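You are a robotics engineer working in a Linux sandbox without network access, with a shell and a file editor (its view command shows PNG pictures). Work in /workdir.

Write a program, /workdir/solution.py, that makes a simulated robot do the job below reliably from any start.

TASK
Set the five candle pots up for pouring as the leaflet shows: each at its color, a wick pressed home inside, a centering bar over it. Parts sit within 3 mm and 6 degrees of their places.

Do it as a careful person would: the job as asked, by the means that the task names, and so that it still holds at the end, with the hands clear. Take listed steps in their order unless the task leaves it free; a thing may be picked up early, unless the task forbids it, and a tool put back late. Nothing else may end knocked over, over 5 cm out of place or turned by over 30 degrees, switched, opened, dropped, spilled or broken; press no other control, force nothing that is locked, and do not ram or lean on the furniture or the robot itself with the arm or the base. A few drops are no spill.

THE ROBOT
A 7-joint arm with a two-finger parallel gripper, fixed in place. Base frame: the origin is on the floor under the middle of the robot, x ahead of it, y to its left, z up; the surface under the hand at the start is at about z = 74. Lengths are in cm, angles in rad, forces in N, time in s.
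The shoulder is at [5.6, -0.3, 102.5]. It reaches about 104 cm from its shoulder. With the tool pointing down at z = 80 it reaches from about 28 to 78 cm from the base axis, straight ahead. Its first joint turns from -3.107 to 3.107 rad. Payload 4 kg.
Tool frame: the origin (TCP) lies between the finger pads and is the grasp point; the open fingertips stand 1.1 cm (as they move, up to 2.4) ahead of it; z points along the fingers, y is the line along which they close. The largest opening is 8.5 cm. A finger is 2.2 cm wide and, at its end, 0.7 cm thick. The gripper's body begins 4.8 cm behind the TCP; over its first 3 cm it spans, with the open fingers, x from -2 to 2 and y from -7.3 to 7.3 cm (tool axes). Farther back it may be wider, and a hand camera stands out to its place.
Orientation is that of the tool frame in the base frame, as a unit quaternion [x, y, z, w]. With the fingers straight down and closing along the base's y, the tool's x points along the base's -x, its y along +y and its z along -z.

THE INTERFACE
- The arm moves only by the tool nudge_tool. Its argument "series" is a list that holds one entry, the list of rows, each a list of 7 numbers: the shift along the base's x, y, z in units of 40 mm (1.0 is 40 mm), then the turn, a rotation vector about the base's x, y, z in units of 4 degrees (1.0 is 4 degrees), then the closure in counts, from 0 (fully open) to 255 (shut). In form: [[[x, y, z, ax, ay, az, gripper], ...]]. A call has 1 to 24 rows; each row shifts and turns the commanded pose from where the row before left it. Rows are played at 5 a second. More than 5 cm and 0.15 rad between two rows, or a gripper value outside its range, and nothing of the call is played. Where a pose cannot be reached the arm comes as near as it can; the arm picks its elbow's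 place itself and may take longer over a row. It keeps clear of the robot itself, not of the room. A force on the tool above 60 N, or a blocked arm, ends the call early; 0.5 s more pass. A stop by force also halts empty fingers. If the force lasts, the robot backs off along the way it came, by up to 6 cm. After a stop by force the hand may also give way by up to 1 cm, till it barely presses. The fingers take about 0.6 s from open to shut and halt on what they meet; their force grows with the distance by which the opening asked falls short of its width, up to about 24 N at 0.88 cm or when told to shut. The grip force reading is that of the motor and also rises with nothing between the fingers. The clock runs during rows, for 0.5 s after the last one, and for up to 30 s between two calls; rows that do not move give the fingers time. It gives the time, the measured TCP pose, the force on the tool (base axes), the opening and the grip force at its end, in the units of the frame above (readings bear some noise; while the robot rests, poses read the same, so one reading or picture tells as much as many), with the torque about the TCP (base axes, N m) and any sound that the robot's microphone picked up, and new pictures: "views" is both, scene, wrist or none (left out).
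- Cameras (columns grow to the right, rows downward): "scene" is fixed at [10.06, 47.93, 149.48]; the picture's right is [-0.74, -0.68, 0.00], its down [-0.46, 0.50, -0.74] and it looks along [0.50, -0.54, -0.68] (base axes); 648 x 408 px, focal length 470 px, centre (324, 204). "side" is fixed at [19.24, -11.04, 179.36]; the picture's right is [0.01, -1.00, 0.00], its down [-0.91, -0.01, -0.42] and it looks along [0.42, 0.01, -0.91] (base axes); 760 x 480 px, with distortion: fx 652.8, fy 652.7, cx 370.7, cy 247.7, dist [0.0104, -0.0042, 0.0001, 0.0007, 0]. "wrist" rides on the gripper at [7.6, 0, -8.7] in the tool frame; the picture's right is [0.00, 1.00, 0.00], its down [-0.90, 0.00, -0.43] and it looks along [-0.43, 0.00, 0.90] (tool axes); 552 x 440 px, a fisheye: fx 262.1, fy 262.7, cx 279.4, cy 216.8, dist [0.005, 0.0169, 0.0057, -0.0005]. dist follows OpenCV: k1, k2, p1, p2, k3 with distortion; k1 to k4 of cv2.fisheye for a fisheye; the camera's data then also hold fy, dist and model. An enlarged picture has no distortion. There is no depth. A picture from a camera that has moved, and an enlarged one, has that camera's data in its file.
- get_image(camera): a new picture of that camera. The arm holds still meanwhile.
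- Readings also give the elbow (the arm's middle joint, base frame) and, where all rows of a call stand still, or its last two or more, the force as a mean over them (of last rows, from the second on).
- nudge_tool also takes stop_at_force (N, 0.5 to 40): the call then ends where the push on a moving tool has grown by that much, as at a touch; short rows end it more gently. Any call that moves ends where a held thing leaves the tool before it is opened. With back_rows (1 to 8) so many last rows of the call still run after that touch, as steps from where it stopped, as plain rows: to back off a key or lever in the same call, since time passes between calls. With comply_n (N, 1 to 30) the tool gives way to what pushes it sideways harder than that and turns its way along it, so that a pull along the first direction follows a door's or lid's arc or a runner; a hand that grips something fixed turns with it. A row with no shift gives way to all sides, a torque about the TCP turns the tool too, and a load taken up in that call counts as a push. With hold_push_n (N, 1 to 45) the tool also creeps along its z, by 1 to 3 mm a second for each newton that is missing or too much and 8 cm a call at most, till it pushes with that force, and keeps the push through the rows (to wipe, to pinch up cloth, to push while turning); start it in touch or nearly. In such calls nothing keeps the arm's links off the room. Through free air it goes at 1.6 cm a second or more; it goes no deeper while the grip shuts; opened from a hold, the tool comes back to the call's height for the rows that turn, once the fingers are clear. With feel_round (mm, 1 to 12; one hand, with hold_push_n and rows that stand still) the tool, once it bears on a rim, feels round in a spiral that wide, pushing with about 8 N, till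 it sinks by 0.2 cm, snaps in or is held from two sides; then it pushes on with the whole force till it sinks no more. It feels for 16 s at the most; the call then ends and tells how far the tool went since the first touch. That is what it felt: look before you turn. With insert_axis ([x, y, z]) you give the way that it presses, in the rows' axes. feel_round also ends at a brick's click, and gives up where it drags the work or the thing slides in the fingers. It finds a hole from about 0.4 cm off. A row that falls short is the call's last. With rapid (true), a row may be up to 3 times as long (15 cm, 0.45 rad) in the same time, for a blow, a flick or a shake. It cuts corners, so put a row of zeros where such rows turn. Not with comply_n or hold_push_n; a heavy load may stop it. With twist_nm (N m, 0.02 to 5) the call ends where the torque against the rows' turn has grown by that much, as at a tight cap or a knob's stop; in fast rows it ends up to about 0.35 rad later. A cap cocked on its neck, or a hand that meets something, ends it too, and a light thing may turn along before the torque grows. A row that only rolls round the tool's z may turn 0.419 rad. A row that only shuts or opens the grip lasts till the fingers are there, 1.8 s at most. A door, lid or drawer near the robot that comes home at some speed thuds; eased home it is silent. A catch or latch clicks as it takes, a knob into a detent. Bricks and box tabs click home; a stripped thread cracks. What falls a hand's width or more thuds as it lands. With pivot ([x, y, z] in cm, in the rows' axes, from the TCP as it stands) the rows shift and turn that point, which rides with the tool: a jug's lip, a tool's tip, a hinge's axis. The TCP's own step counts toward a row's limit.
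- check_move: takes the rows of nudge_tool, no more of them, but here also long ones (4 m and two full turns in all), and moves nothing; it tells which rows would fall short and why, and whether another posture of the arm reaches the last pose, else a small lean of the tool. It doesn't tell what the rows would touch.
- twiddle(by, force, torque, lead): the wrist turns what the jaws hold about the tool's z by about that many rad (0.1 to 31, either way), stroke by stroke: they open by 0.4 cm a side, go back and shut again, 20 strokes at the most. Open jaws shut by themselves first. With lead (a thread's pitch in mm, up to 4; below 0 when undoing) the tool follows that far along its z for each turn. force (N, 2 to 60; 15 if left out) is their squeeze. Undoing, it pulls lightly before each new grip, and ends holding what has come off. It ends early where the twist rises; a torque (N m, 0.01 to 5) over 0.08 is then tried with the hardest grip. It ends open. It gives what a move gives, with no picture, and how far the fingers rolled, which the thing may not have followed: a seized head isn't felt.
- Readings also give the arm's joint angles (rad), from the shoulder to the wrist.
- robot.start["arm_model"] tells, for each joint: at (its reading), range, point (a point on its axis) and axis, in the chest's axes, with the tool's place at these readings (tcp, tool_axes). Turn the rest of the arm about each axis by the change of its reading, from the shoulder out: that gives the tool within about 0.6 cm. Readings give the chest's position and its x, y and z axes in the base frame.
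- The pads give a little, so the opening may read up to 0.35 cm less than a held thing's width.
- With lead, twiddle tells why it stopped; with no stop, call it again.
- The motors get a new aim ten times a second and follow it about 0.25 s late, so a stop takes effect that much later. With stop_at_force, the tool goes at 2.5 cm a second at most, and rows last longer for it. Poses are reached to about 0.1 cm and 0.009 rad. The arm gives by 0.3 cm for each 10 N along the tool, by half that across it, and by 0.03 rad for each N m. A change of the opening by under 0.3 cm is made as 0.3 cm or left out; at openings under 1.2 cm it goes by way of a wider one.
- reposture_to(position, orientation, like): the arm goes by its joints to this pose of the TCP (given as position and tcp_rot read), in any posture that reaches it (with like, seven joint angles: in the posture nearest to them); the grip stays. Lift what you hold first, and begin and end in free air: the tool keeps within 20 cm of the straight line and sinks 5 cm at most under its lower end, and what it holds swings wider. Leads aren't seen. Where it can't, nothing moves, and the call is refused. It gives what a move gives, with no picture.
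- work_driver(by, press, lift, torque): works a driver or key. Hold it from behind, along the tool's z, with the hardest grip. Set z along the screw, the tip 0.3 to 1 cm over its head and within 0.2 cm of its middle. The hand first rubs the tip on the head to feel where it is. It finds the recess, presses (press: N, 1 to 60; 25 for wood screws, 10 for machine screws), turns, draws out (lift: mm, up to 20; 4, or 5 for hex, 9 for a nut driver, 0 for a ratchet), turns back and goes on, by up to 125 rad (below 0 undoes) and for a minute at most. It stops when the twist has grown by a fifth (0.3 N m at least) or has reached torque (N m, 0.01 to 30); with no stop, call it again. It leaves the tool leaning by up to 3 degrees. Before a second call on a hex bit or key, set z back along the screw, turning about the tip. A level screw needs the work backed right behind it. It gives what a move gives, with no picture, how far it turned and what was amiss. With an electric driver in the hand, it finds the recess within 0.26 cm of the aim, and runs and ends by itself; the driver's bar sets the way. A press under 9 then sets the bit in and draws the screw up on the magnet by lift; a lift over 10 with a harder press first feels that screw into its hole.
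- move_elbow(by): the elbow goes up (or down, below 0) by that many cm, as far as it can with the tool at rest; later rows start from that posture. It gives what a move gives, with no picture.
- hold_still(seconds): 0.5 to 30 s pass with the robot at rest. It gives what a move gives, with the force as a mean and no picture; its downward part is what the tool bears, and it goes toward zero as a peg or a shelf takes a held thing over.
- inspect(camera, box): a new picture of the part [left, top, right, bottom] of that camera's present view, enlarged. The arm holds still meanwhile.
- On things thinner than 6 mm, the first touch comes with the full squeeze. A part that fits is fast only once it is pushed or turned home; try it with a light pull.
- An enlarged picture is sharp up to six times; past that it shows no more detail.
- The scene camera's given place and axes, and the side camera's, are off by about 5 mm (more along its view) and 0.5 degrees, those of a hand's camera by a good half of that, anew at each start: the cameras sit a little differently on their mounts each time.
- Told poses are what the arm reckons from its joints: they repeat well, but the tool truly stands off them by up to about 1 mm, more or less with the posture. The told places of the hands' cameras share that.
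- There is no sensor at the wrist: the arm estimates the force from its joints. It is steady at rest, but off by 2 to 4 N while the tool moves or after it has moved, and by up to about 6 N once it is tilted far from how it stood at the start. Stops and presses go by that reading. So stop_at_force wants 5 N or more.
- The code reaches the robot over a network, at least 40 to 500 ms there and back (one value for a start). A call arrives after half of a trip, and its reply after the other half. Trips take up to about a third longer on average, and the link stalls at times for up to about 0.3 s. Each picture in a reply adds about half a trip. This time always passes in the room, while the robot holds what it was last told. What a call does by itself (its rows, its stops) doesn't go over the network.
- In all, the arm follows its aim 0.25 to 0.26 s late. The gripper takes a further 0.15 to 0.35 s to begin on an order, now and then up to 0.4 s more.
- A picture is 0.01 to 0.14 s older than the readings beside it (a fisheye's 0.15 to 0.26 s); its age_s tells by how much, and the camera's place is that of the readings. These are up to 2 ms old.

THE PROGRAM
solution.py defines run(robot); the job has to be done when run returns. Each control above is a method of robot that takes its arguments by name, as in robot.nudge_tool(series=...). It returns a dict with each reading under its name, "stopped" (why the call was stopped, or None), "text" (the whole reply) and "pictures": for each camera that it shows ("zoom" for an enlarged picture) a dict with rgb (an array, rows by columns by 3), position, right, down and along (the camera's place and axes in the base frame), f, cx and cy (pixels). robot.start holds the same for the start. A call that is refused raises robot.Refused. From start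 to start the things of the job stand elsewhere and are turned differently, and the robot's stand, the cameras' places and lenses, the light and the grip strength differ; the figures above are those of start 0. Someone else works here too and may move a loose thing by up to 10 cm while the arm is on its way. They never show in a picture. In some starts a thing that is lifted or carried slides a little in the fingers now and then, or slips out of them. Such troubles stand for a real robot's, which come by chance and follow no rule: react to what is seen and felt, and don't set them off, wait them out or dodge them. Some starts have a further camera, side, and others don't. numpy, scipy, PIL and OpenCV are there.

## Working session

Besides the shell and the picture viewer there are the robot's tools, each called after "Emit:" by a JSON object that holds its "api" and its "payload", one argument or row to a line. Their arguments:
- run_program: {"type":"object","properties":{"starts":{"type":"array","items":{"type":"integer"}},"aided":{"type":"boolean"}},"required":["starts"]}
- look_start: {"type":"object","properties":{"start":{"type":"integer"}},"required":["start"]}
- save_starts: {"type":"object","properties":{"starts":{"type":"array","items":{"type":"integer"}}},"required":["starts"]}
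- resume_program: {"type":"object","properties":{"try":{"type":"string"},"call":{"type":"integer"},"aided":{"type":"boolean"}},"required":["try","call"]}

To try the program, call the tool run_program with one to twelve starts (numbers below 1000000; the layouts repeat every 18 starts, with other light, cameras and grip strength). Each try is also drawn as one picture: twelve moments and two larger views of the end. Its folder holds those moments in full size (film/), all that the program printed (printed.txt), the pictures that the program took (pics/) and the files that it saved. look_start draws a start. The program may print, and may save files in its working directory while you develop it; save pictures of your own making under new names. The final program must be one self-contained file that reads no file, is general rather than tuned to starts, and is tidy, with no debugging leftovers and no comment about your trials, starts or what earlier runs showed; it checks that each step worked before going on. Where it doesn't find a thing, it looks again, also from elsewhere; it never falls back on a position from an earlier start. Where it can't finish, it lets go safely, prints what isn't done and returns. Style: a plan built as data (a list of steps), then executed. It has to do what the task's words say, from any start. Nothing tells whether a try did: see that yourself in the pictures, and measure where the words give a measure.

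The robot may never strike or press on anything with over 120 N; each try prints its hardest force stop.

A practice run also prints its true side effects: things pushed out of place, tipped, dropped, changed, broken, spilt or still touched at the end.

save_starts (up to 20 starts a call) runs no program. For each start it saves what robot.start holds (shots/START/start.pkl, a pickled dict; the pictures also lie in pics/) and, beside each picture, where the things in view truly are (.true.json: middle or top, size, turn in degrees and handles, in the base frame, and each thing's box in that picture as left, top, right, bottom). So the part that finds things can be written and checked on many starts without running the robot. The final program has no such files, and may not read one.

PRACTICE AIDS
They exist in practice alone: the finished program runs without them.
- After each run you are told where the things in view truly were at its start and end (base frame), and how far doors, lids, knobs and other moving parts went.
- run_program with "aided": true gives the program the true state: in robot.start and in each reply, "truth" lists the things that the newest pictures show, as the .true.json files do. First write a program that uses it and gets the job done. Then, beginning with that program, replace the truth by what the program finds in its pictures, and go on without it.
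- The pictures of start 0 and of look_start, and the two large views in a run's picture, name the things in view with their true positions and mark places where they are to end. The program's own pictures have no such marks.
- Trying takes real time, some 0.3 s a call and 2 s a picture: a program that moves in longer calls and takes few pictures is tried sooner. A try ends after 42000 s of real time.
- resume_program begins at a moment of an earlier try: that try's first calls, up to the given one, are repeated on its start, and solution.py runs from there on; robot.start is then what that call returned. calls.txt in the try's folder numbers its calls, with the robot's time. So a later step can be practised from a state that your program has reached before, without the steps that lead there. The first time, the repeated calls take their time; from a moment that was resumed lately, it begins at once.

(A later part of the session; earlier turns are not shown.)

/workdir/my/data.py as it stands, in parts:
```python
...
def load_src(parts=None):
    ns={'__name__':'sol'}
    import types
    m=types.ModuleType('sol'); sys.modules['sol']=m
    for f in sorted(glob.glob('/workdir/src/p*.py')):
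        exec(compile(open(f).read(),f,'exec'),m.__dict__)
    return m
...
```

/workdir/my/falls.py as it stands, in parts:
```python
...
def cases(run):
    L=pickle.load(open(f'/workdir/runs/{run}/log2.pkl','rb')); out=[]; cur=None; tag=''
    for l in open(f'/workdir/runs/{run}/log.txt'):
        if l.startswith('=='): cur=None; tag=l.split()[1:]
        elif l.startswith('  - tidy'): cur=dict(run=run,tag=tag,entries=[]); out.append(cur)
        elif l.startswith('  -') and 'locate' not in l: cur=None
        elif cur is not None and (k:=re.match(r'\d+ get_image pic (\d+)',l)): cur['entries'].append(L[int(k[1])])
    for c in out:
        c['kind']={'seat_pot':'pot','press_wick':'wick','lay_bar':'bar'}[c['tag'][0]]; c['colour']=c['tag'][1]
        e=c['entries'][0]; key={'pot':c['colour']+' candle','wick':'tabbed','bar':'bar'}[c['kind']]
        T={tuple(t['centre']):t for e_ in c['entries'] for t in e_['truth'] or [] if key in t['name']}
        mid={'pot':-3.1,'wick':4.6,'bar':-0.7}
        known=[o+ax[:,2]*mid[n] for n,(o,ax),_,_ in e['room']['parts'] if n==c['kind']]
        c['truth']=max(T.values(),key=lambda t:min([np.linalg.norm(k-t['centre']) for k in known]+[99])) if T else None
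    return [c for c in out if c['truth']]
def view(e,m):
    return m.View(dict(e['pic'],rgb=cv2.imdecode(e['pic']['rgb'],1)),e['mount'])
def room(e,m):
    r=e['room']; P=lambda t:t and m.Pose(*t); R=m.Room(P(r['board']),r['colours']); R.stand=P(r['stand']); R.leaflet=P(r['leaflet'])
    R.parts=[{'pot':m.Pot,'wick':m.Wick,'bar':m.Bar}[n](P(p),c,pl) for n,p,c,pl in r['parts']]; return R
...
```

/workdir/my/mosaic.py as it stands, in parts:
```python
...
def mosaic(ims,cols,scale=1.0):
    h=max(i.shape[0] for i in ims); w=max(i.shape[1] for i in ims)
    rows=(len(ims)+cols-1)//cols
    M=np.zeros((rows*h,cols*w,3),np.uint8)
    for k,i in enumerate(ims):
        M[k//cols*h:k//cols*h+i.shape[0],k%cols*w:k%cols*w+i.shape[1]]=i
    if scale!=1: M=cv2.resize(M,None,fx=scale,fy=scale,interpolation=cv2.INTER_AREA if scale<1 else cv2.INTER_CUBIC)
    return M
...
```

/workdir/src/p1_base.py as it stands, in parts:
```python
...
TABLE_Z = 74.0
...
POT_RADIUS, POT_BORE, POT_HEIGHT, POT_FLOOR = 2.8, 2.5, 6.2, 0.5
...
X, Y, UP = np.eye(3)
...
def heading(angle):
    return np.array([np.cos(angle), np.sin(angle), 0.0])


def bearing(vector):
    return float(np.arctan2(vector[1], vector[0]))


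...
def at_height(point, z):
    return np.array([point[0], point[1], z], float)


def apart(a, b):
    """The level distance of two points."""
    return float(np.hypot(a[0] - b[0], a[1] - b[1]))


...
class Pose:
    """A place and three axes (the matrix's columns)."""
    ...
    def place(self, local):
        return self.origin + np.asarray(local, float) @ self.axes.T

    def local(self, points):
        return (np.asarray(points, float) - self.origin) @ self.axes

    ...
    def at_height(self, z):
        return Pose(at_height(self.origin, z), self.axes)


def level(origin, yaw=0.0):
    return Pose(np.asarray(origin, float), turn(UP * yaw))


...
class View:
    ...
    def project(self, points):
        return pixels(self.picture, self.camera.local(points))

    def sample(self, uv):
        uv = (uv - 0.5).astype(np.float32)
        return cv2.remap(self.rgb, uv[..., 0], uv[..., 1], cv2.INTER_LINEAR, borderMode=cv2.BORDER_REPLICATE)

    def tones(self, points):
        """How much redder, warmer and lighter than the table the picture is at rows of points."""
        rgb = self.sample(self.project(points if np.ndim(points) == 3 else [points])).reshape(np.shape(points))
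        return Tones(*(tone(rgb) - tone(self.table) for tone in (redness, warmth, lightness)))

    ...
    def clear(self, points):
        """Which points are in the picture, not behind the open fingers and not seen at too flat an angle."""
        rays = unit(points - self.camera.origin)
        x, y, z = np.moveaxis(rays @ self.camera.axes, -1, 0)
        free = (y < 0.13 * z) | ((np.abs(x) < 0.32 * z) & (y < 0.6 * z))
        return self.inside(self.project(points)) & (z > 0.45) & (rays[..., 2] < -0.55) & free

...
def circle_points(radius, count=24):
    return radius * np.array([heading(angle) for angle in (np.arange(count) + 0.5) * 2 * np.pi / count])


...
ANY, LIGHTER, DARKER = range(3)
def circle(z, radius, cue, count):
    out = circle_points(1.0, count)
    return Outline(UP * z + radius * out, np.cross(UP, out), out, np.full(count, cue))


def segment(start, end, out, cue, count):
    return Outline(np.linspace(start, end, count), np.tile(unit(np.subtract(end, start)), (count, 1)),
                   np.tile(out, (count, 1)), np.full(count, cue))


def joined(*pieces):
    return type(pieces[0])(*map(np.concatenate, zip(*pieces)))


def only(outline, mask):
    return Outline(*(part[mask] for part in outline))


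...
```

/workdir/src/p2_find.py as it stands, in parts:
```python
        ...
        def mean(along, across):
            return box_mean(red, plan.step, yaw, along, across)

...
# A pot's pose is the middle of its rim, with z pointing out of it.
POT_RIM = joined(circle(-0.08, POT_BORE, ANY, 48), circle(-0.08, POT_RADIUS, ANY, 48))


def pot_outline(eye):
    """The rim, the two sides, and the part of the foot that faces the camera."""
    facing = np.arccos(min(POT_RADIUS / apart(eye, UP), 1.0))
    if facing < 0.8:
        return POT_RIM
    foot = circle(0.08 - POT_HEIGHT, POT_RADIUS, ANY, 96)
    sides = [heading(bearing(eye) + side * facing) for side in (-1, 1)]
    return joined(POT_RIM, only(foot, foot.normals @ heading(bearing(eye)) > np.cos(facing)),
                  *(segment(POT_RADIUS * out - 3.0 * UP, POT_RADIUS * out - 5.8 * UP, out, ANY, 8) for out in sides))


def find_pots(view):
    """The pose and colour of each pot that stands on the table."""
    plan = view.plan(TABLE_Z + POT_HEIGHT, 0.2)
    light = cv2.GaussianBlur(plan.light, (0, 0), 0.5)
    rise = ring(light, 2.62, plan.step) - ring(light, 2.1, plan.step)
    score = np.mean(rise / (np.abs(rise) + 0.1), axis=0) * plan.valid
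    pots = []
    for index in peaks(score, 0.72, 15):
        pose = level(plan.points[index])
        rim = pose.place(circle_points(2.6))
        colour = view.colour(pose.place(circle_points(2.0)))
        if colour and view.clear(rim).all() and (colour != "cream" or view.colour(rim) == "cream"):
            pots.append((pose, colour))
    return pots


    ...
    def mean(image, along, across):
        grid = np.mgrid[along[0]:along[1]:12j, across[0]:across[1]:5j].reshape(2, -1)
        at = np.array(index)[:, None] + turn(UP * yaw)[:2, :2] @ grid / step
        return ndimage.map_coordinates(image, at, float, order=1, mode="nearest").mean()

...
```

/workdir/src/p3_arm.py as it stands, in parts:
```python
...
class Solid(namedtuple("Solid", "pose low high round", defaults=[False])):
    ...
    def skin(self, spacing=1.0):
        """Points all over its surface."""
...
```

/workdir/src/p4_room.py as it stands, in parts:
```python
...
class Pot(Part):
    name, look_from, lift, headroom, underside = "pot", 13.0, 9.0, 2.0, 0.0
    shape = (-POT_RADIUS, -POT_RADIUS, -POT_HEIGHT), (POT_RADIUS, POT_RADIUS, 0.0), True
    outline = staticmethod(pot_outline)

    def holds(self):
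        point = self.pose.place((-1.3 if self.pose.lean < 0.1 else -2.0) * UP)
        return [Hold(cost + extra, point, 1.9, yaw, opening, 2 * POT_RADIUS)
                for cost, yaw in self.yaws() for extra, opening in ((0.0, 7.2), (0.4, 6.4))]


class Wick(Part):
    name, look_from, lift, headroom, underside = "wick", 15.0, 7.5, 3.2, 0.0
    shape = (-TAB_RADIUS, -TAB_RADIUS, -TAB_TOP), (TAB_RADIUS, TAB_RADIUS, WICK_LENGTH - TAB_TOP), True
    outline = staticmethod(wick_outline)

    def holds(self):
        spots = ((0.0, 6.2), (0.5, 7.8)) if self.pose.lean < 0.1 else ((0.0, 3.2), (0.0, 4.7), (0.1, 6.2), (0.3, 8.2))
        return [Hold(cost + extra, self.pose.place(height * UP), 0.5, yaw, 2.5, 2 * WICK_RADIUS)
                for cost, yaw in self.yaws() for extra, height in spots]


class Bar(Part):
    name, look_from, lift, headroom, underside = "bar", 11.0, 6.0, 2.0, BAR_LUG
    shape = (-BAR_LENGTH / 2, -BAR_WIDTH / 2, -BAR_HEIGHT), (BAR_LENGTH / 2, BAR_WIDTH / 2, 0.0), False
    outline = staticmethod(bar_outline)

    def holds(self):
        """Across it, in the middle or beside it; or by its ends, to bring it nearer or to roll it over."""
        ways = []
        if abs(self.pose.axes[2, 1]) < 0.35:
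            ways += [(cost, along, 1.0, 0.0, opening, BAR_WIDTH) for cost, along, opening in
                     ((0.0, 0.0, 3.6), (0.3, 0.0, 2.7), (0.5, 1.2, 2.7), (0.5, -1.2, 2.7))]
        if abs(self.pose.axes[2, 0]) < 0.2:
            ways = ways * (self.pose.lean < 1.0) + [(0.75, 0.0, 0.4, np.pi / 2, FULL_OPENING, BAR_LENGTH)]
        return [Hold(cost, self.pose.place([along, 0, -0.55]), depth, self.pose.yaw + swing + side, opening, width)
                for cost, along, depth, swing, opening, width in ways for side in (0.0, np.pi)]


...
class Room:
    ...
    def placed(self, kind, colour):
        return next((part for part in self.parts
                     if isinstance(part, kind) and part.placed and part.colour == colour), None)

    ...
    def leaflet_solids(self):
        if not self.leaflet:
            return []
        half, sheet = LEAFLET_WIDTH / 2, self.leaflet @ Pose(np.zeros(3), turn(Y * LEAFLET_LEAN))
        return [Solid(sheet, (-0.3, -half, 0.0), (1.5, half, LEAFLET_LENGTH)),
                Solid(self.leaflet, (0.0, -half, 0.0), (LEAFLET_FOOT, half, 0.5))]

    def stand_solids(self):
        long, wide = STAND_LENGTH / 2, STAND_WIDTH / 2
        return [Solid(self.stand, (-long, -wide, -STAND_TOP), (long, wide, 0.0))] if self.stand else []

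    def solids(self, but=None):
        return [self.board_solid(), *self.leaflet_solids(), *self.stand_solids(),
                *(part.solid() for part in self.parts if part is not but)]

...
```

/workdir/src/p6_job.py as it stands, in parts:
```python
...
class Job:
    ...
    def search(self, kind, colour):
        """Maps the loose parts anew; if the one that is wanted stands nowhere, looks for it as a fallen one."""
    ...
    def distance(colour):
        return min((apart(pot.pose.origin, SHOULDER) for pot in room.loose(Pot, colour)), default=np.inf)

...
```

View /workdir/my/a.png

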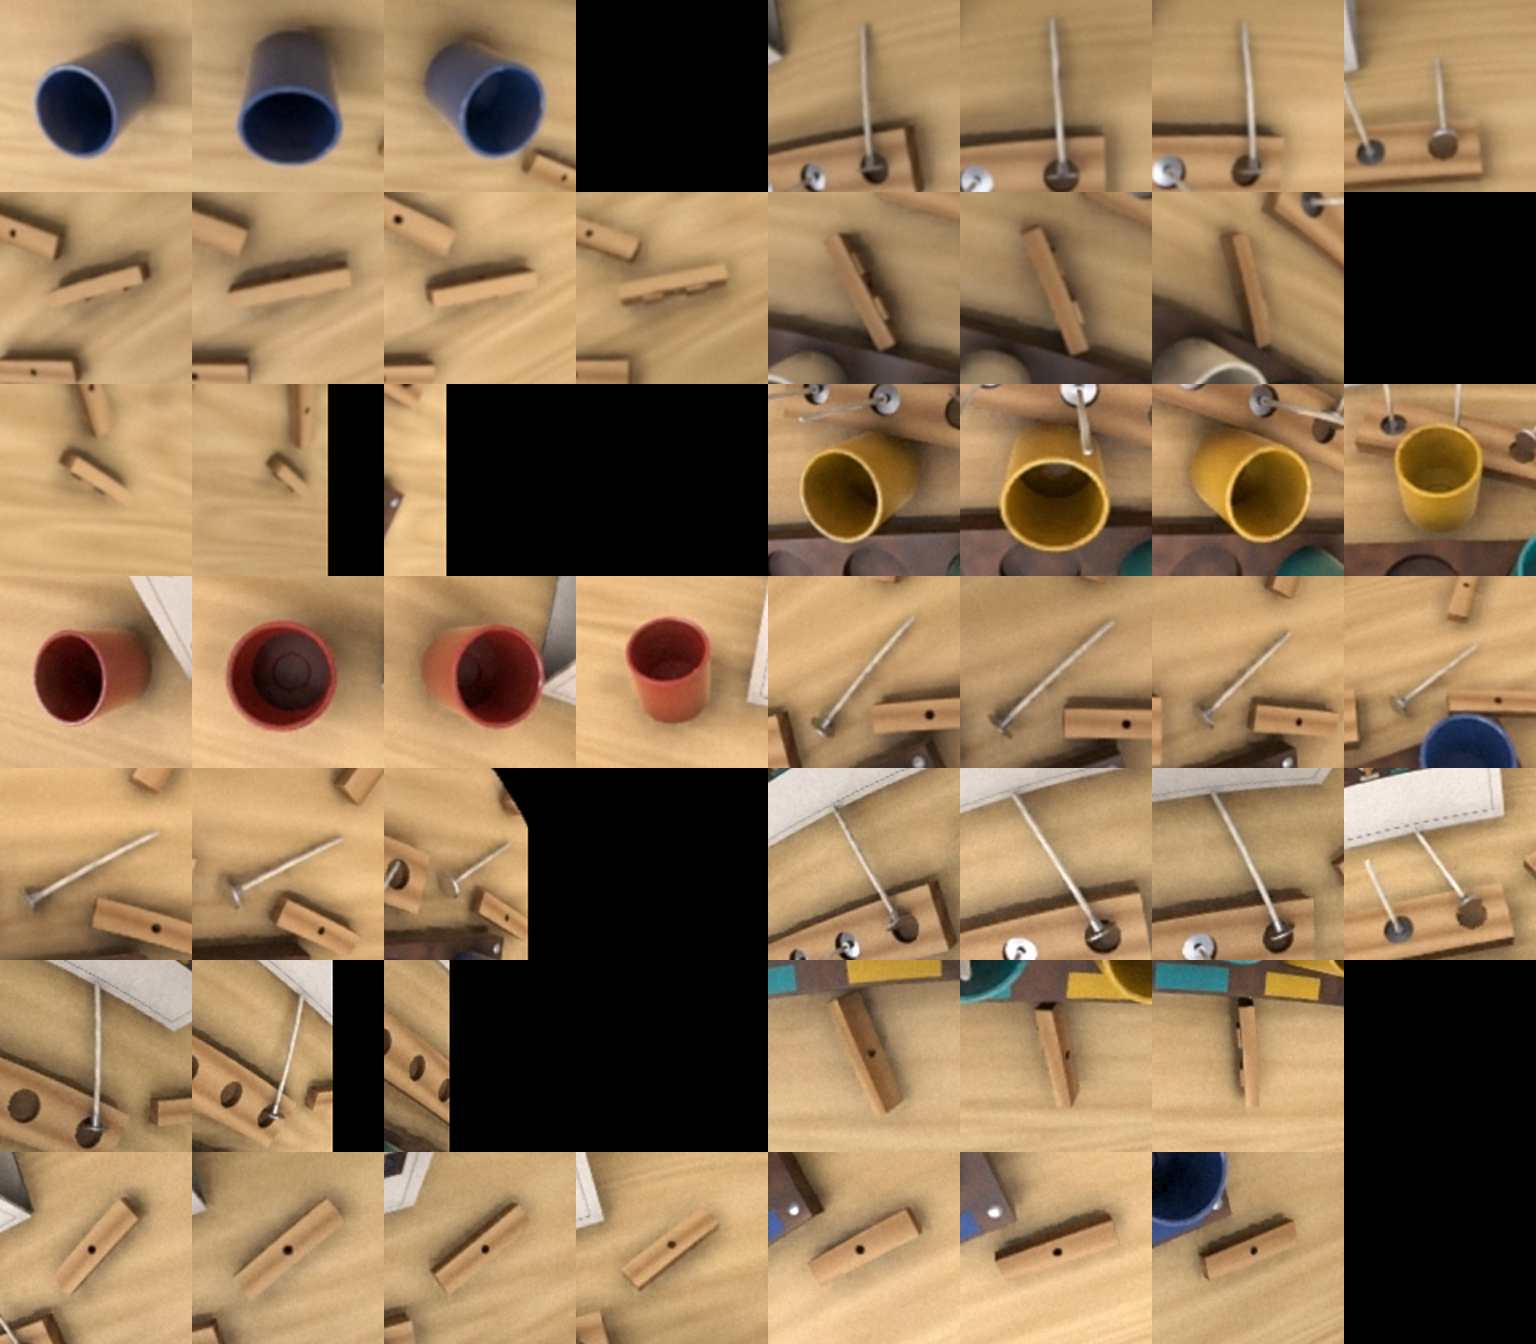

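```bash
cd /workdir/my && python - <<'E'
s=open('falls.py').read()
old=s[s.index("        c['truth']=max("):s.index("    return [c for c in out")]
s=s.replace(old,'''        c['at']=at=np.array(c['drop']); U=[t for t in T.values() if min([np.linalg.norm(k-t['centre']) for k in known]+[99])>1.2]
        c['truth']=min(U,key=lambda t:np.hypot(*(at-t['centre'])[:2])) if U else None
''')
s=s.replace("        if l.startswith('=='): cur=None","        if (k:=re.search(r'nudge.*? t\\d+ (\\[.*?\\])',l)) and cur is None: pos=eval(k[1])\n        if l.startswith('=='): cur=None").replace("cur=dict(run=run,","cur=dict(drop=pos,run=run,")
open('falls.py','w').write(s)
E
python falls.py 016_start1 016_start2 016_start5 013_start11 | cut -c1-90
cat > t_ev.py <<'E'
from falls import *
m=load_src(); ims=[]
C=[c for r in ('016_start1','016_start2','016_start5') for c in cases(r)]
def ev(v,kind,colour):
    rgb=cv2.GaussianBlur(v.rgb,(0,0),0.7); red,warm,light=(t(rgb)-t(v.table) for t in (m.redness,m.warmth,m.lightness))
    if kind=='pot':
        return {'blue':(-warm-0.45)/0.15,'yellow':np.minimum((warm-0.22)/0.1,(0.22-red)/0.1),'red':(red-0.3)/0.1}[colour]
    if kind=='bar':
        return np.minimum((red-0.035)/0.025,np.minimum((warm+0.15)/0.1,(0.3-red)/0.05))
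    b=np.log(rgb[...,2]+12); return cv2.morphologyEx(b,cv2.MORPH_TOPHAT,cv2.getStructuringElement(cv2.MORPH_ELLIPSE,(9,9)))/0.12-1
for i,k in [(0,0),(5,0),(6,3),(1,1),(4,0),(10,1),(2,0),(3,1),(11,0)]:
    c=C[i]; v=view(c['entries'][k],m)
    e=np.clip(ev(v,c['kind'],c['colour']),-1,1)
    im=np.hstack([v.rgb[:260,60:480,::-1].astype(np.uint8),cv2.cvtColor((e[:260,60:480]*127+128).astype(np.uint8),cv2.COLOR_GRAY2BGR)])
    ims.append(im)
cv2.imwrite('a.png',mosaic(ims,2))
E
python t_ev.py
```

```text
016_start1 ['seat_pot', 'blue'] [46.2, 4.0, 77.1] 85.0 0 3
016_start1 ['press_wick', 'yellow'] [77.5, -10.1, 75.2] -99.0 103 4
016_start1 ['lay_bar', 'red'] [66.5, -29.3, 74.9] 76.0 90 4
016_start1 ['lay_bar', 'cream'] [66.8, 13.2, 74.9] -139.0 90 3
016_start1 ['lay_bar', 'teal'] [66.9, 7.5, 74.7] -126.0 0 3
016_start2 ['seat_pot', 'yellow'] [67.4, -1.0, 77.1] -85.0 0 4
016_start2 ['seat_pot', 'red'] [77.2, 25.1, 77.1] 35.0 0 4
016_start2 ['press_wick', 'blue'] [69.1, -27.4, 74.6] -175.0 95 4
016_start2 ['press_wick', 'teal'] [65.8, -14.3, 76.2] -145.0 99 3
016_start5 ['press_wick', 'blue'] [73.4, -12.7, 75.5] -70.0 96 4
016_start5 ['press_wick', 'red'] [62.9, 11.7, 80.7] -103.0 0 3
016_start5 ['lay_bar', 'cream'] [50.2, -9.0, 75.0] 17.0 56 3
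016_start5 ['lay_bar', 'teal'] [73.7, -22.8, 74.7] -68.0 0 4
016_start5 ['lay_bar', 'yellow'] [51.1, -25.9, 74.7] -91.0 0 3
013_start11 ['press_wick', 'yellow'] [74.4, -16.0, 79.5] -78.0 0 4
```

View /workdir/my/a.png

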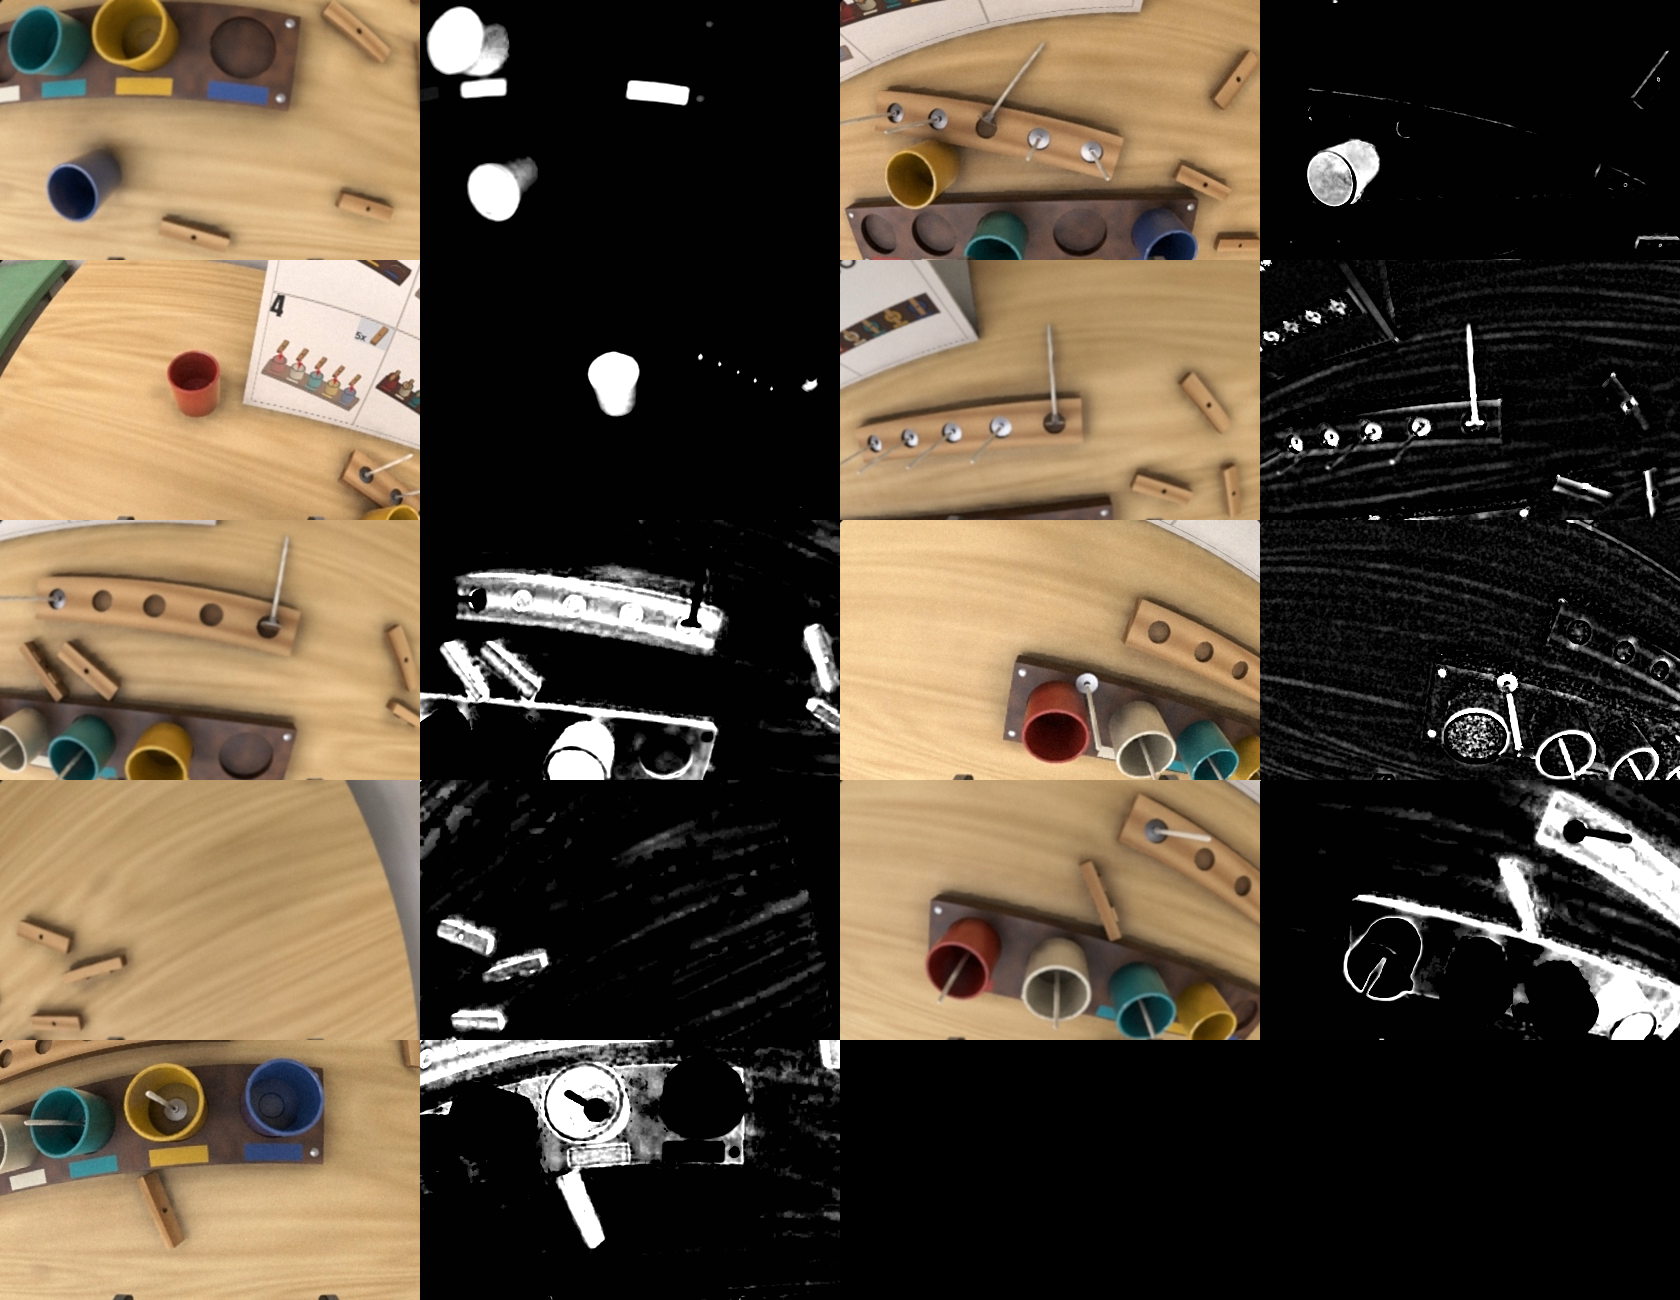

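```bash
cd /workdir/my && cat > t_stat.py <<'E'
from falls import *
import collections
m=load_src(); S=collections.defaultdict(list)
for run in sorted(glob.glob('/workdir/runs/01[45]_*')):
    L=pickle.load(open(run+'/log2.pkl','rb'))
    for e in L[12:]:
        if e['pic'].get('model')!='fisheye' or not e['room']: continue
        v=view(e,m); R=room(e,m); eye=v.camera.origin
        def add(k,pts,but=None):
            ok=v.clear(pts)
            for so in R.solids(but=but):
                if but is None and so.low[2]>-3 and so.high[2]<1: continue
                ok&=np.array([so.distance(np.linspace(p,eye,40)).min()>0.2 for p in pts]) if m.apart(so.middle,pts[0])<15 and so.round else True
            if ok.any(): S[k].append(np.array(v.tones(pts[ok])).T)
        for p in R.parts:
            if isinstance(p,m.Pot):
                b=m.bearing(p.pose.local(eye))
                if m.apart(eye,p.pose.origin)>8: add(p.colour+' wall',p.pose.place([2.8*m.heading(b+a)-z*m.UP for a in(-.7,0,.7) for z in(1,2.5,4)]),p)
                if not R.placed(m.Wick,p.colour): add(p.colour+' in',p.pose.place(m.circle_points(1.8,8)),p)
            if isinstance(p,m.Bar): add('bar'+' on'*p.placed,p.pose.place([[x,y,0] for x in(-3,-1.5,1.5,3) for y in(-.5,0,.5)]),p)
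            if isinstance(p,m.Wick) and m.apart(eye,p.pose.origin)<12 and not R.placed(m.Bar,p.colour or 'x'): add('wick'+' in'*p.placed,p.pose.place([[0,0,z] for z in(6.5,7.5,8.5)]),R.placed(m.Pot,p.colour) or p)
        add('board',R.board.place([[x,y,0] for x in(-3,3) for y in(-12.6,-4.2,4.2,12.6)]))
        add('table',np.array([[x,y,74.] for x in(50,52) for y in range(-10,10,3)]))
for k in sorted(S):
    a=np.concatenate(S[k]); print(f'{k:12}',len(a),*[np.percentile(a[:,i],[5,25,50,75,95]).round(2) for i in range(3)])
E
python t_stat.py
```

```text
bar          2144 [0.03 0.04 0.06 0.08 0.11] [-0.01  0.03  0.06  0.1   0.15] [-0.39 -0.21 -0.12 -0.05  0.03]
blue in      134 [-0.69 -0.62 -0.58 -0.47 -0.21] [-1.2  -1.13 -1.1  -1.04 -0.57] [-1.92 -1.64 -1.48 -1.37 -0.75]
blue wall    256 [-0.34 -0.26 -0.2  -0.15 -0.06] [-0.85 -0.75 -0.62 -0.52 -0.32] [-1.26 -1.07 -0.85 -0.74 -0.5 ]
board        273 [-0.05 -0.    0.03  0.07  0.15] [-0.29 -0.24 -0.2  -0.13  0.  ] [-0.86 -0.76 -0.71 -0.56 -0.45]
cream in     255 [-0.12 -0.09 -0.08 -0.07 -0.04] [-0.25 -0.19 -0.15 -0.13 -0.07] [-1.03 -0.76 -0.58 -0.47 -0.32]
cream wall   346 [-0.09 -0.06 -0.03 -0.02 -0.  ] [-0.19 -0.14 -0.09 -0.05  0.01] [-0.77 -0.43 -0.24 -0.12  0.02]
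red in       174 [0.18 0.77 0.92 0.99 1.09] [-0.17  0.33  0.48  0.6   0.69] [-1.89 -1.56 -1.44 -1.28 -1.07]
red wall     151 [0.32 0.43 0.51 0.59 0.69] [0.22 0.29 0.34 0.41 0.48] [-1.47 -0.94 -0.72 -0.59 -0.46]
table        417 [-1.1  -0.03 -0.01 -0.    0.03] [-0.84 -0.08 -0.04 -0.01  0.05] [-1.41 -0.15  0.    0.08  0.14]
teal in      235 [-1.71 -1.57 -1.41 -1.24 -0.31] [-0.95 -0.91 -0.88 -0.84 -0.5 ] [-1.73 -1.56 -1.35 -1.26 -0.61]
teal wall    367 [-0.86 -0.7  -0.62 -0.57 -0.45] [-0.67 -0.55 -0.49 -0.45 -0.35] [-1.33 -1.03 -0.86 -0.71 -0.56]
wick         227 [-0.1  -0.08 -0.07 -0.06 -0.04] [-0.23 -0.2  -0.18 -0.15 -0.12] [-0.17 -0.11 -0.06 -0.01  0.06]
yellow in    256 [0.1  0.14 0.18 0.2  0.23] [0.66 1.09 1.22 1.38 1.58] [-1.39 -1.18 -0.99 -0.9  -0.69]
yellow wall  381 [0.08 0.1  0.13 0.14 0.16] [0.55 0.74 0.81 0.88 0.97] [-1.07 -0.75 -0.52 -0.41 -0.29]
```

```bash
cd /workdir && python - <<'E'
s=open('src/p2_find.py').read()
old=s[s.index('def pot_outline(eye):'):s.index('def find_pots(view):')]
s=s.replace(old,'''def pot_outline(eye):
    """What a camera at that place sees of the rim, the foot and the two sides."""
    facing = np.arccos(min(POT_RADIUS / apart(eye, UP), 1.0))
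    pieces = []
    for z, in_sight, whole in ((-0.08, eye[2] > 0, POT_RIM), (0.08 - POT_HEIGHT, eye[2] < -POT_HEIGHT, POT_FOOT)):
        if in_sight:
            pieces.append(whole)
        elif facing > 0.8:
            edge = circle(z, POT_RADIUS, ANY, 96)
            pieces.append(only(edge, edge.normals @ heading(bearing(eye)) > np.cos(facing)))
    for side in (-1, 1) if facing > 0.8 else ():
        out = heading(bearing(eye) + side * facing)
        pieces.append(segment(POT_RADIUS * out - 3.0 * UP, POT_RADIUS * out - 5.8 * UP, out, ANY, 8))
    return joined(*pieces)


''')
s=s.replace('''circle(-0.08, POT_RADIUS, ANY, 48))
''','''circle(-0.08, POT_RADIUS, ANY, 48))
POT_FOOT = circle(0.08 - POT_HEIGHT, POT_RADIUS, ANY, 48)
''')
open('src/p2_find.py','w').write(s)
E
cat > src/p5_fallen.py <<'E'


# ---------------------------------------------------------------- parts that lie anyhow

# The spans of redness, warmth and lightness, against the table, in which each thing's colour lies.
TONES = {"blue": ((-0.9, -3.0, -3.0), (0.0, -0.35, -0.4)), "teal": ((-3.0, -1.4, -3.0), (-0.35, -0.2, 0.0)),
         "red": ((0.27, -1.0, -3.0), (3.0, 3.0, 0.0)), "yellow": ((0.0, 0.45, -3.0), (0.3, 3.0, 0.2)),
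         "cream": ((-0.2, -0.35, -1.2), (-0.01, -0.04, 0.2)), "bar": ((0.025, -0.1, -1.5), (0.25, 0.4, 0.3)),
         "wick": ((-1.0, -1.0, -1.5), (0.3, -0.04, 1.0))}
VOXEL, SEARCH_SPAN = 0.2, 17.0


def likeness(view, part):
    """How much each pixel looks like the part, from -1 to 1; a wick is also a thin light line."""
    rgb = cv2.GaussianBlur(view.rgb, (0, 0), 0.7)
    tones = np.stack([tone(rgb) - tone(view.table) for tone in (redness, warmth, lightness)], -1)
    low, high = TONES[part.colour if isinstance(part, Pot) else part.name]
    image = (np.minimum(tones - low, high - tones) / [0.025, 0.06, 0.15]).min(-1)
    if isinstance(part, Wick):
        ridge = cv2.morphologyEx(np.log(rgb[..., 2] + 12), cv2.MORPH_TOPHAT, np.ones((8, 8), np.uint8))
        image = np.minimum(image, ridge / 0.08 - 1)
    return np.clip(image, -1, 1).astype(np.float32)


def evidence(view, part, room):
    """The likeness, but nothing against the part where it may be hidden, and nothing where its like is known."""
    def covered(solids):
        mask = np.zeros(image.shape, np.uint8)
        for solid in solids:
            points = solid.skin()
            uv = view.project(points[view.camera.local(points)[:, 2] > 0])
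            if len(uv) > 2:
                cv2.fillConvexPoly(mask, cv2.convexHull(uv.astype(np.int32)), 1)
        return cv2.dilate(mask, np.ones((5, 5), np.uint8)) > 0

    image = likeness(view, part)
    others = [other for other in room.parts if other is not part]
    alike = [other.solid() for other in others if type(other) is type(part)] + room.leaflet_solids()
    image[covered(other.solid() for other in others if isinstance(other, Pot)) & (image < 0)] = 0
    image[covered(alike + room.stand_solids() * isinstance(part, Bar))] = 0
    return image


def find_fallen(part, views, room, near):
    """The pose near a place at which the part fills most of what all views show of it, or None."""
    corner = at_height(near - SEARCH_SPAN, TABLE_Z)
    grid = corner + np.moveaxis(np.mgrid[:2 * SEARCH_SPAN:VOXEL, :2 * SEARCH_SPAN:VOXEL, :13:VOXEL], 0, -1)
    volume = np.zeros(grid.shape[:3])
    for view in views:
        image = evidence(view, part, room)
        for layer, points in zip(volume, grid):
            layer += view.sample(view.project(points), image) * view.clear(points) / len(views)

    def score(middles, turns):
        points = middles[:, None] + part.probes @ turns.as_matrix().transpose(0, 2, 1)
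        return ndimage.map_coordinates(volume, (points - corner).T / VOXEL, order=1, cval=-1).mean(0)

    chance = np.maximum(volume.ravel() - 0.2, 0) ** 2
    if not chance.any():
        return None
    random, count = np.random.default_rng(0), 20000
    middles = random.choice(grid.reshape(-1, 3), count, p=chance / chance.sum())
    turns = Rotation.from_quat(random.normal(size=(count, 4)))
    for spread in np.geomspace(1.0, 0.04, 60):
        size = spread * random.uniform(size=(count, 1))
        shifts = turns.apply(random.normal(size=(count, 3)) * size * (0.3 + 0.5 * part.probes.max(0)))
        middles = np.concatenate([middles, middles + shifts])
        turns = Rotation.concatenate([turns, turns * Rotation.from_rotvec(random.normal(size=(count, 3)) * size / 2)])
        scores = score(middles, turns).reshape(2, count)
        better = scores.argmax(0) * count + np.arange(count)
        count = max(int(0.85 * count), 500)
        kept = np.resize(better[np.argsort(-scores.max(0))][:int(0.8 * count)], count)
        middles, turns = middles[kept], turns[kept]
    find_fallen.score = scores.max()
    if scores.max() < 0.2:
        return None
    return Pose(middles[0], turns[0].as_matrix()) @ level(-part.solid(level(np.zeros(3))).middle)
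E
python - <<'E'
s=open('/workdir/src/p1_base.py').read()
s=s.replace('''    def sample(self, uv):
        uv = (uv - 0.5).astype(np.float32)
        return cv2.remap(self.rgb, uv[..., 0], uv[..., 1], cv2.INTER_LINEAR, borderMode=cv2.BORDER_REPLICATE)
''','''    def sample(self, uv, image=None):
        uv = (uv - 0.5).astype(np.float32)
        return cv2.remap(self.rgb if image is None else image, uv[..., 0], uv[..., 1], cv2.INTER_LINEAR,
                         borderMode=cv2.BORDER_REPLICATE)
''')
open('/workdir/src/p1_base.py','w').write(s)
s=open('/workdir/src/p4_room.py').read()
s=s.replace('''    outline = staticmethod(pot_outline)
''','''    outline = staticmethod(pot_outline)
    probes = np.concatenate([circle_points(2.65, 10) + z * UP for z in (-2.95, 0.0, 2.95)])
''').replace('''    outline = staticmethod(wick_outline)
''','''    outline = staticmethod(wick_outline)
    probes = np.linspace(-4.6 * UP, 4.6 * UP, 24)
''').replace('''    outline = staticmethod(bar_outline)
''','''    outline = staticmethod(bar_outline)
    probes = np.mgrid[-3.7:3.7:7j, -0.8:0.8:2j, -0.5:0.5:2j].reshape(3, -1).T
''')
open('/workdir/src/p4_room.py','w').write(s)
E
cd my && cat > t_fall.py <<'E'
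from falls import *
import time
m=load_src()
K={'pot':m.Pot,'wick':m.Wick,'bar':m.Bar}
for r in sys.argv[1:]:
  for c in cases(r):
    V=[view(e,m) for e in c['entries'] if e['pic'].get('model')=='fisheye'][:4]; R=room(c['entries'][0],m); t=c['truth']
    part=K[c['kind']](m.level(c['at']),c['colour'] if c['kind']=='pot' else None)
    t0=time.process_time(); p=m.find_fallen(part,V,R,c['at'])
    print(r,c['tag'],t['centre'],t['tilt'],'score %.2f'%m.find_fallen.score,p and (part.solid(p).middle-t['centre']).round(1),p and '%.0f'%np.degrees(p.lean),'%.1fs'%(time.process_time()-t0))
E
python t_fall.py 016_start1 016_start2 016_start5 013_start11
```

```text
016_start1 ['seat_pot', 'blue'] [46.2, 4.0, 77.1] 0 score 0.36 [-0.5  0.3  0.8] 41 1.3s
016_start1 ['press_wick', 'yellow'] [77.5, -10.1, 75.2] 103 score 0.94 [ 0.  -0.   0.2] 105 1.2s
016_start1 ['lay_bar', 'red'] [66.5, -29.3, 74.9] 90 score 0.38 [ 0.3 -0.2 -0.1] 86 1.3s
016_start1 ['lay_bar', 'cream'] [66.8, 13.2, 74.9] 90 score 0.93 [-0.1 -0.   0.1] 87 1.1s
016_start1 ['lay_bar', 'teal'] [66.9, 7.5, 74.7] 0 score 0.85 [ 0.4 -0.3  0.4] 109 1.2s
016_start2 ['seat_pot', 'yellow'] [67.4, -1.0, 77.1] 0 score 0.33 [0.1 0.  1.4] 145 1.3s
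016_start2 ['seat_pot', 'red'] [77.2, 25.1, 77.1] 0 score 0.45 [0.  0.3 0.1] 175 1.3s
016_start2 ['press_wick', 'blue'] [69.1, -27.4, 74.6] 95 score 0.94 [0.  0.1 0.1] 84 1.3s
016_start2 ['press_wick', 'teal'] [65.8, -14.3, 76.2] 99 score 0.99 [0.  0.  0.1] 100 1.2s
016_start5 ['press_wick', 'blue'] [73.4, -12.7, 75.5] 96 score 0.69 [-0.1 -0.   0.1] 84 1.3s
016_start5 ['press_wick', 'red'] [62.9, 11.7, 80.7] 0 score 0.92 [ 0.1 -0.2  0.3] 178 1.2s
016_start5 ['lay_bar', 'cream'] [50.2, -9.0, 75.0] 56 score 0.81 [ 0.1 -0.1 -0.1] 82 1.2s
016_start5 ['lay_bar', 'teal'] [73.7, -22.8, 74.7] 0 score 0.65 [ 0.1 -0.1  0.1] 95 1.3s
016_start5 ['lay_bar', 'yellow'] [51.1, -25.9, 74.7] 0 score 0.78 [ 0.5 -0.   0.3] 83 1.2s
013_start11 ['press_wick', 'yellow'] [74.4, -16.0, 79.5] 0 score 0.60 [ 0.1  0.3 -0.8] 178 1.3s
```

```bash
cd /workdir/my && cat > t_x.py <<'E'
from falls import *
m=load_src(); ims=[]
for r in ('016_start1','016_start2'):
  for c in cases(r):
    if c['kind']!='pot': continue
    V=[view(e,m) for e in c['entries']]; R=room(c['entries'][0],m); t=c['truth']
    part=m.Pot(m.level(c['at']),c['colour']); P=np.array(t['centre'])+part.probes
    for v in V:
        im=m.evidence(v,part,R); print(c['colour'],v.sample(v.project(P[None]),im).reshape(3,10).mean(1),v.clear(P).mean())
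        g=cv2.cvtColor((im*127+128).astype(np.uint8),cv2.COLOR_GRAY2BGR)
        for u,w in v.project(P): cv2.circle(g,(int(u),int(w)),1,(0,0,255),-1)
        u,w=v.project(np.array(t['centre'])).astype(int); g=cv2.copyMakeBorder(g,100,100,100,100,0)
        ims.append(cv2.resize(g[w+30:w+170,u+30:u+170],None,fx=1.5,fy=1.5))
cv2.imwrite('a.png',mosaic(ims,6))
E
python t_x.py
```

```text
blue [-0.369  0.235 -0.796] 1.0
blue [-0.22   0.242 -0.179] 1.0
blue [-0.293  0.206  0.082] 1.0
yellow [-0.425  0.571 -0.831] 1.0
yellow [-0.2    0.2   -0.786] 1.0
yellow [-0.068  0.402 -0.954] 1.0
yellow [-0.199  0.31   0.068] 1.0
red [-0.317  0.323  0.028] 1.0
red [0.975 0.981 0.906] 1.0
red [0.029 0.593 0.781] 1.0
red [-0.091  0.431  0.417] 1.0
```

View /workdir/my/a.png

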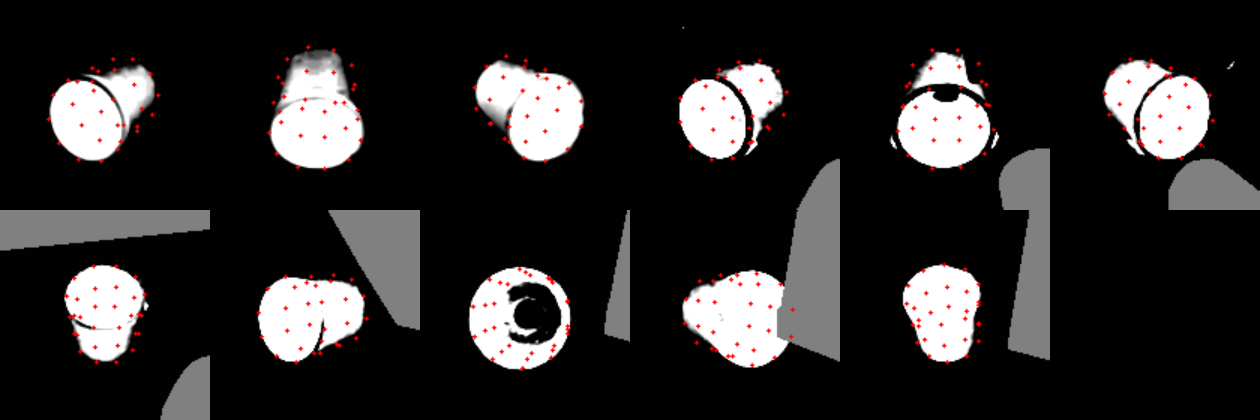

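```bash
cd /workdir && python - <<'E'
s=open('src/p5_fallen.py').read()
old=s[s.index('def find_fallen('):]
new='''def edginess(view):
    """How much of an edge there is at each pixel, from 0 to 1."""
    image = cv2.GaussianBlur(np.sqrt(view.rgb), (0, 0), 0.9)
    slope = np.linalg.norm(np.dstack(np.gradient(image, axis=(0, 1))), axis=-1)
    return np.tanh(slope / 0.6).astype(np.float32)


def climb(score, middles, reach):
    """The best middle and turn that many random climbs from the given middles come to."""
    random, count = np.random.default_rng(0), len(middles)
    turns = Rotation.from_quat(random.normal(size=(count, 4)))
    scores = score(middles, turns)
    for spread in np.geomspace(1.0, 0.05, 90):
        steps = random.normal(size=(2, count, 3)) * spread * random.uniform(size=(count, 1))
        moved, turned = middles + turns.apply(steps[0] * reach), turns * Rotation.from_rotvec(steps[1] / 2)
        middles, turns = np.concatenate([middles, moved]), Rotation.concatenate([turns, turned])
        scores = np.append(scores, score(moved, turned))
        kept = scores.reshape(2, count).argmax(0) * count + np.arange(count)
        count = max(int(0.93 * count), 600)
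        kept = np.resize(kept[np.argsort(-scores[kept])][:int(0.93 * count)], count)
        middles, turns, scores = middles[kept], turns[kept], scores[kept]
    return Pose(middles[0], turns[0].as_matrix()), scores[0]


def find_fallen(part, views, room, near):
    """The pose near a place at which the part's body and edges agree best with all views, or None."""
    corner = at_height(near - SEARCH_SPAN, TABLE_Z - 0.4)
    grid = corner + np.moveaxis(np.mgrid[:2 * SEARCH_SPAN:VOXEL, :2 * SEARCH_SPAN:VOXEL, :13:VOXEL], 0, -1)
    volume = np.zeros((*grid.shape[:3], 2), np.float32)
    for view in views:
        image = np.dstack([evidence(view, part, room), edginess(view)])
        for layer, points in zip(volume, grid):
            layer += view.sample(view.project(points), image) * view.clear(points)[..., None] / len(views)

    def score(middles, turns):
        axes = turns.as_matrix().transpose(0, 2, 1)
        return sum(ndimage.map_coordinates(volume[..., kind], (middles[:, None] + probes @ axes - corner).T / VOXEL,
                                           order=1, cval=-1).mean(0) for kind, probes in enumerate(part.probes))

    chance = np.maximum(volume[..., 0].ravel() - 0.2, 0).astype(float) ** 2
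    if not chance.any():
        return None
    middles = np.random.default_rng(0).choice(grid.reshape(-1, 3), 20000, p=chance / chance.sum())
    pose, best = climb(score, middles, 0.3 + 0.4 * part.probes[0].max(0))
    find_fallen.score = best
    return pose @ level(-part.solid(level(np.zeros(3))).middle) if best > 0.5 else None
'''
open('src/p5_fallen.py','w').write(s.replace(old,new))
s=open('/workdir/src/p4_room.py').read()
s=s.replace("np.concatenate([circle_points(2.65, 10) + z * UP for z in (-2.95, 0.0, 2.95)])","""(np.concatenate([circle_points(1.6, 6) + z * UP for z in (-2.0, 0.0, 2.0)]),
              np.concatenate([circle_points(2.7, 24) + z * UP for z in (-3.05, 3.05)]))""")
s=s.replace("np.linspace(-4.6 * UP, 4.6 * UP, 24)","np.linspace(-4.4 * UP, 4.6 * UP, 24), circle_points(0.9, 12) - 4.65 * UP")
s=s.replace("np.mgrid[-3.7:3.7:7j, -0.8:0.8:2j, -0.5:0.5:2j].reshape(3, -1).T","""(np.mgrid[-3.5:3.5:7j, -0.5:0.5:2j, 0.15:1].reshape(3, -1).T,
              np.concatenate([np.mgrid[-3.8:3.8:along, -0.9:0.9:across, -0.4:0.7:2j].reshape(3, -1).T
                              for along, across in ((8j, 2j), (2j, 4j))]))""")
open('/workdir/src/p4_room.py','w').write(s)
E
cd my; python t_fall.py 016_start1 016_start2 016_start5 013_start11
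```

```text
016_start1 ['seat_pot', 'blue'] [46.2, 4.0, 77.1] 0 score 1.76 [ 0.  -0.1 -0.2] 3 2.0s
016_start1 ['press_wick', 'yellow'] [77.5, -10.1, 75.2] 103 score 1.80 [-0.1  0.   0.2] 103 1.6s
016_start1 ['lay_bar', 'red'] [66.5, -29.3, 74.9] 90 score 1.39 [ 1.1 -0.4 -0.2] 77 1.9s
016_start1 ['lay_bar', 'cream'] [66.8, 13.2, 74.9] 90 score 1.72 [-0. -0. -0.] 91 2.0s
016_start1 ['lay_bar', 'teal'] [66.9, 7.5, 74.7] 0 score 1.73 [ -2.7 -13.    1.6] 67 2.0s
016_start2 ['seat_pot', 'yellow'] [67.4, -1.0, 77.1] 0 score 1.70 [ 0.2 -0.   0. ] 174 2.1s
016_start2 ['seat_pot', 'red'] [77.2, 25.1, 77.1] 0 score 1.52 [-0.2  0.1  0. ] 5 2.1s
016_start2 ['press_wick', 'blue'] [69.1, -27.4, 74.6] 95 score 1.75 [-0.   0.1  0. ] 95 1.6s
016_start2 ['press_wick', 'teal'] [65.8, -14.3, 76.2] 99 score 1.87 [-0.   0.1  0.1] 99 1.5s
016_start5 ['press_wick', 'blue'] [73.4, -12.7, 75.5] 96 score 1.55 [0.2 0.  0.1] 94 1.7s
016_start5 ['press_wick', 'red'] [62.9, 11.7, 80.7] 0 score 1.84 [ 0.1 -0.1  0.3] 1 1.5s
016_start5 ['lay_bar', 'cream'] [50.2, -9.0, 75.0] 56 score 1.67 [ 0.1 -0.1 -0.1] 52 2.0s
016_start5 ['lay_bar', 'teal'] [73.7, -22.8, 74.7] 0 score 1.58 [ 0.1 -0.1  0.2] 101 2.1s
016_start5 ['lay_bar', 'yellow'] [51.1, -25.9, 74.7] 0 score 1.71 [ 0.9 -0.  -0.1] 97 2.1s
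013_start11 ['press_wick', 'yellow'] [74.4, -16.0, 79.5] 0 score 1.45 [0.1 0.2 0.5] 0 1.6s
```

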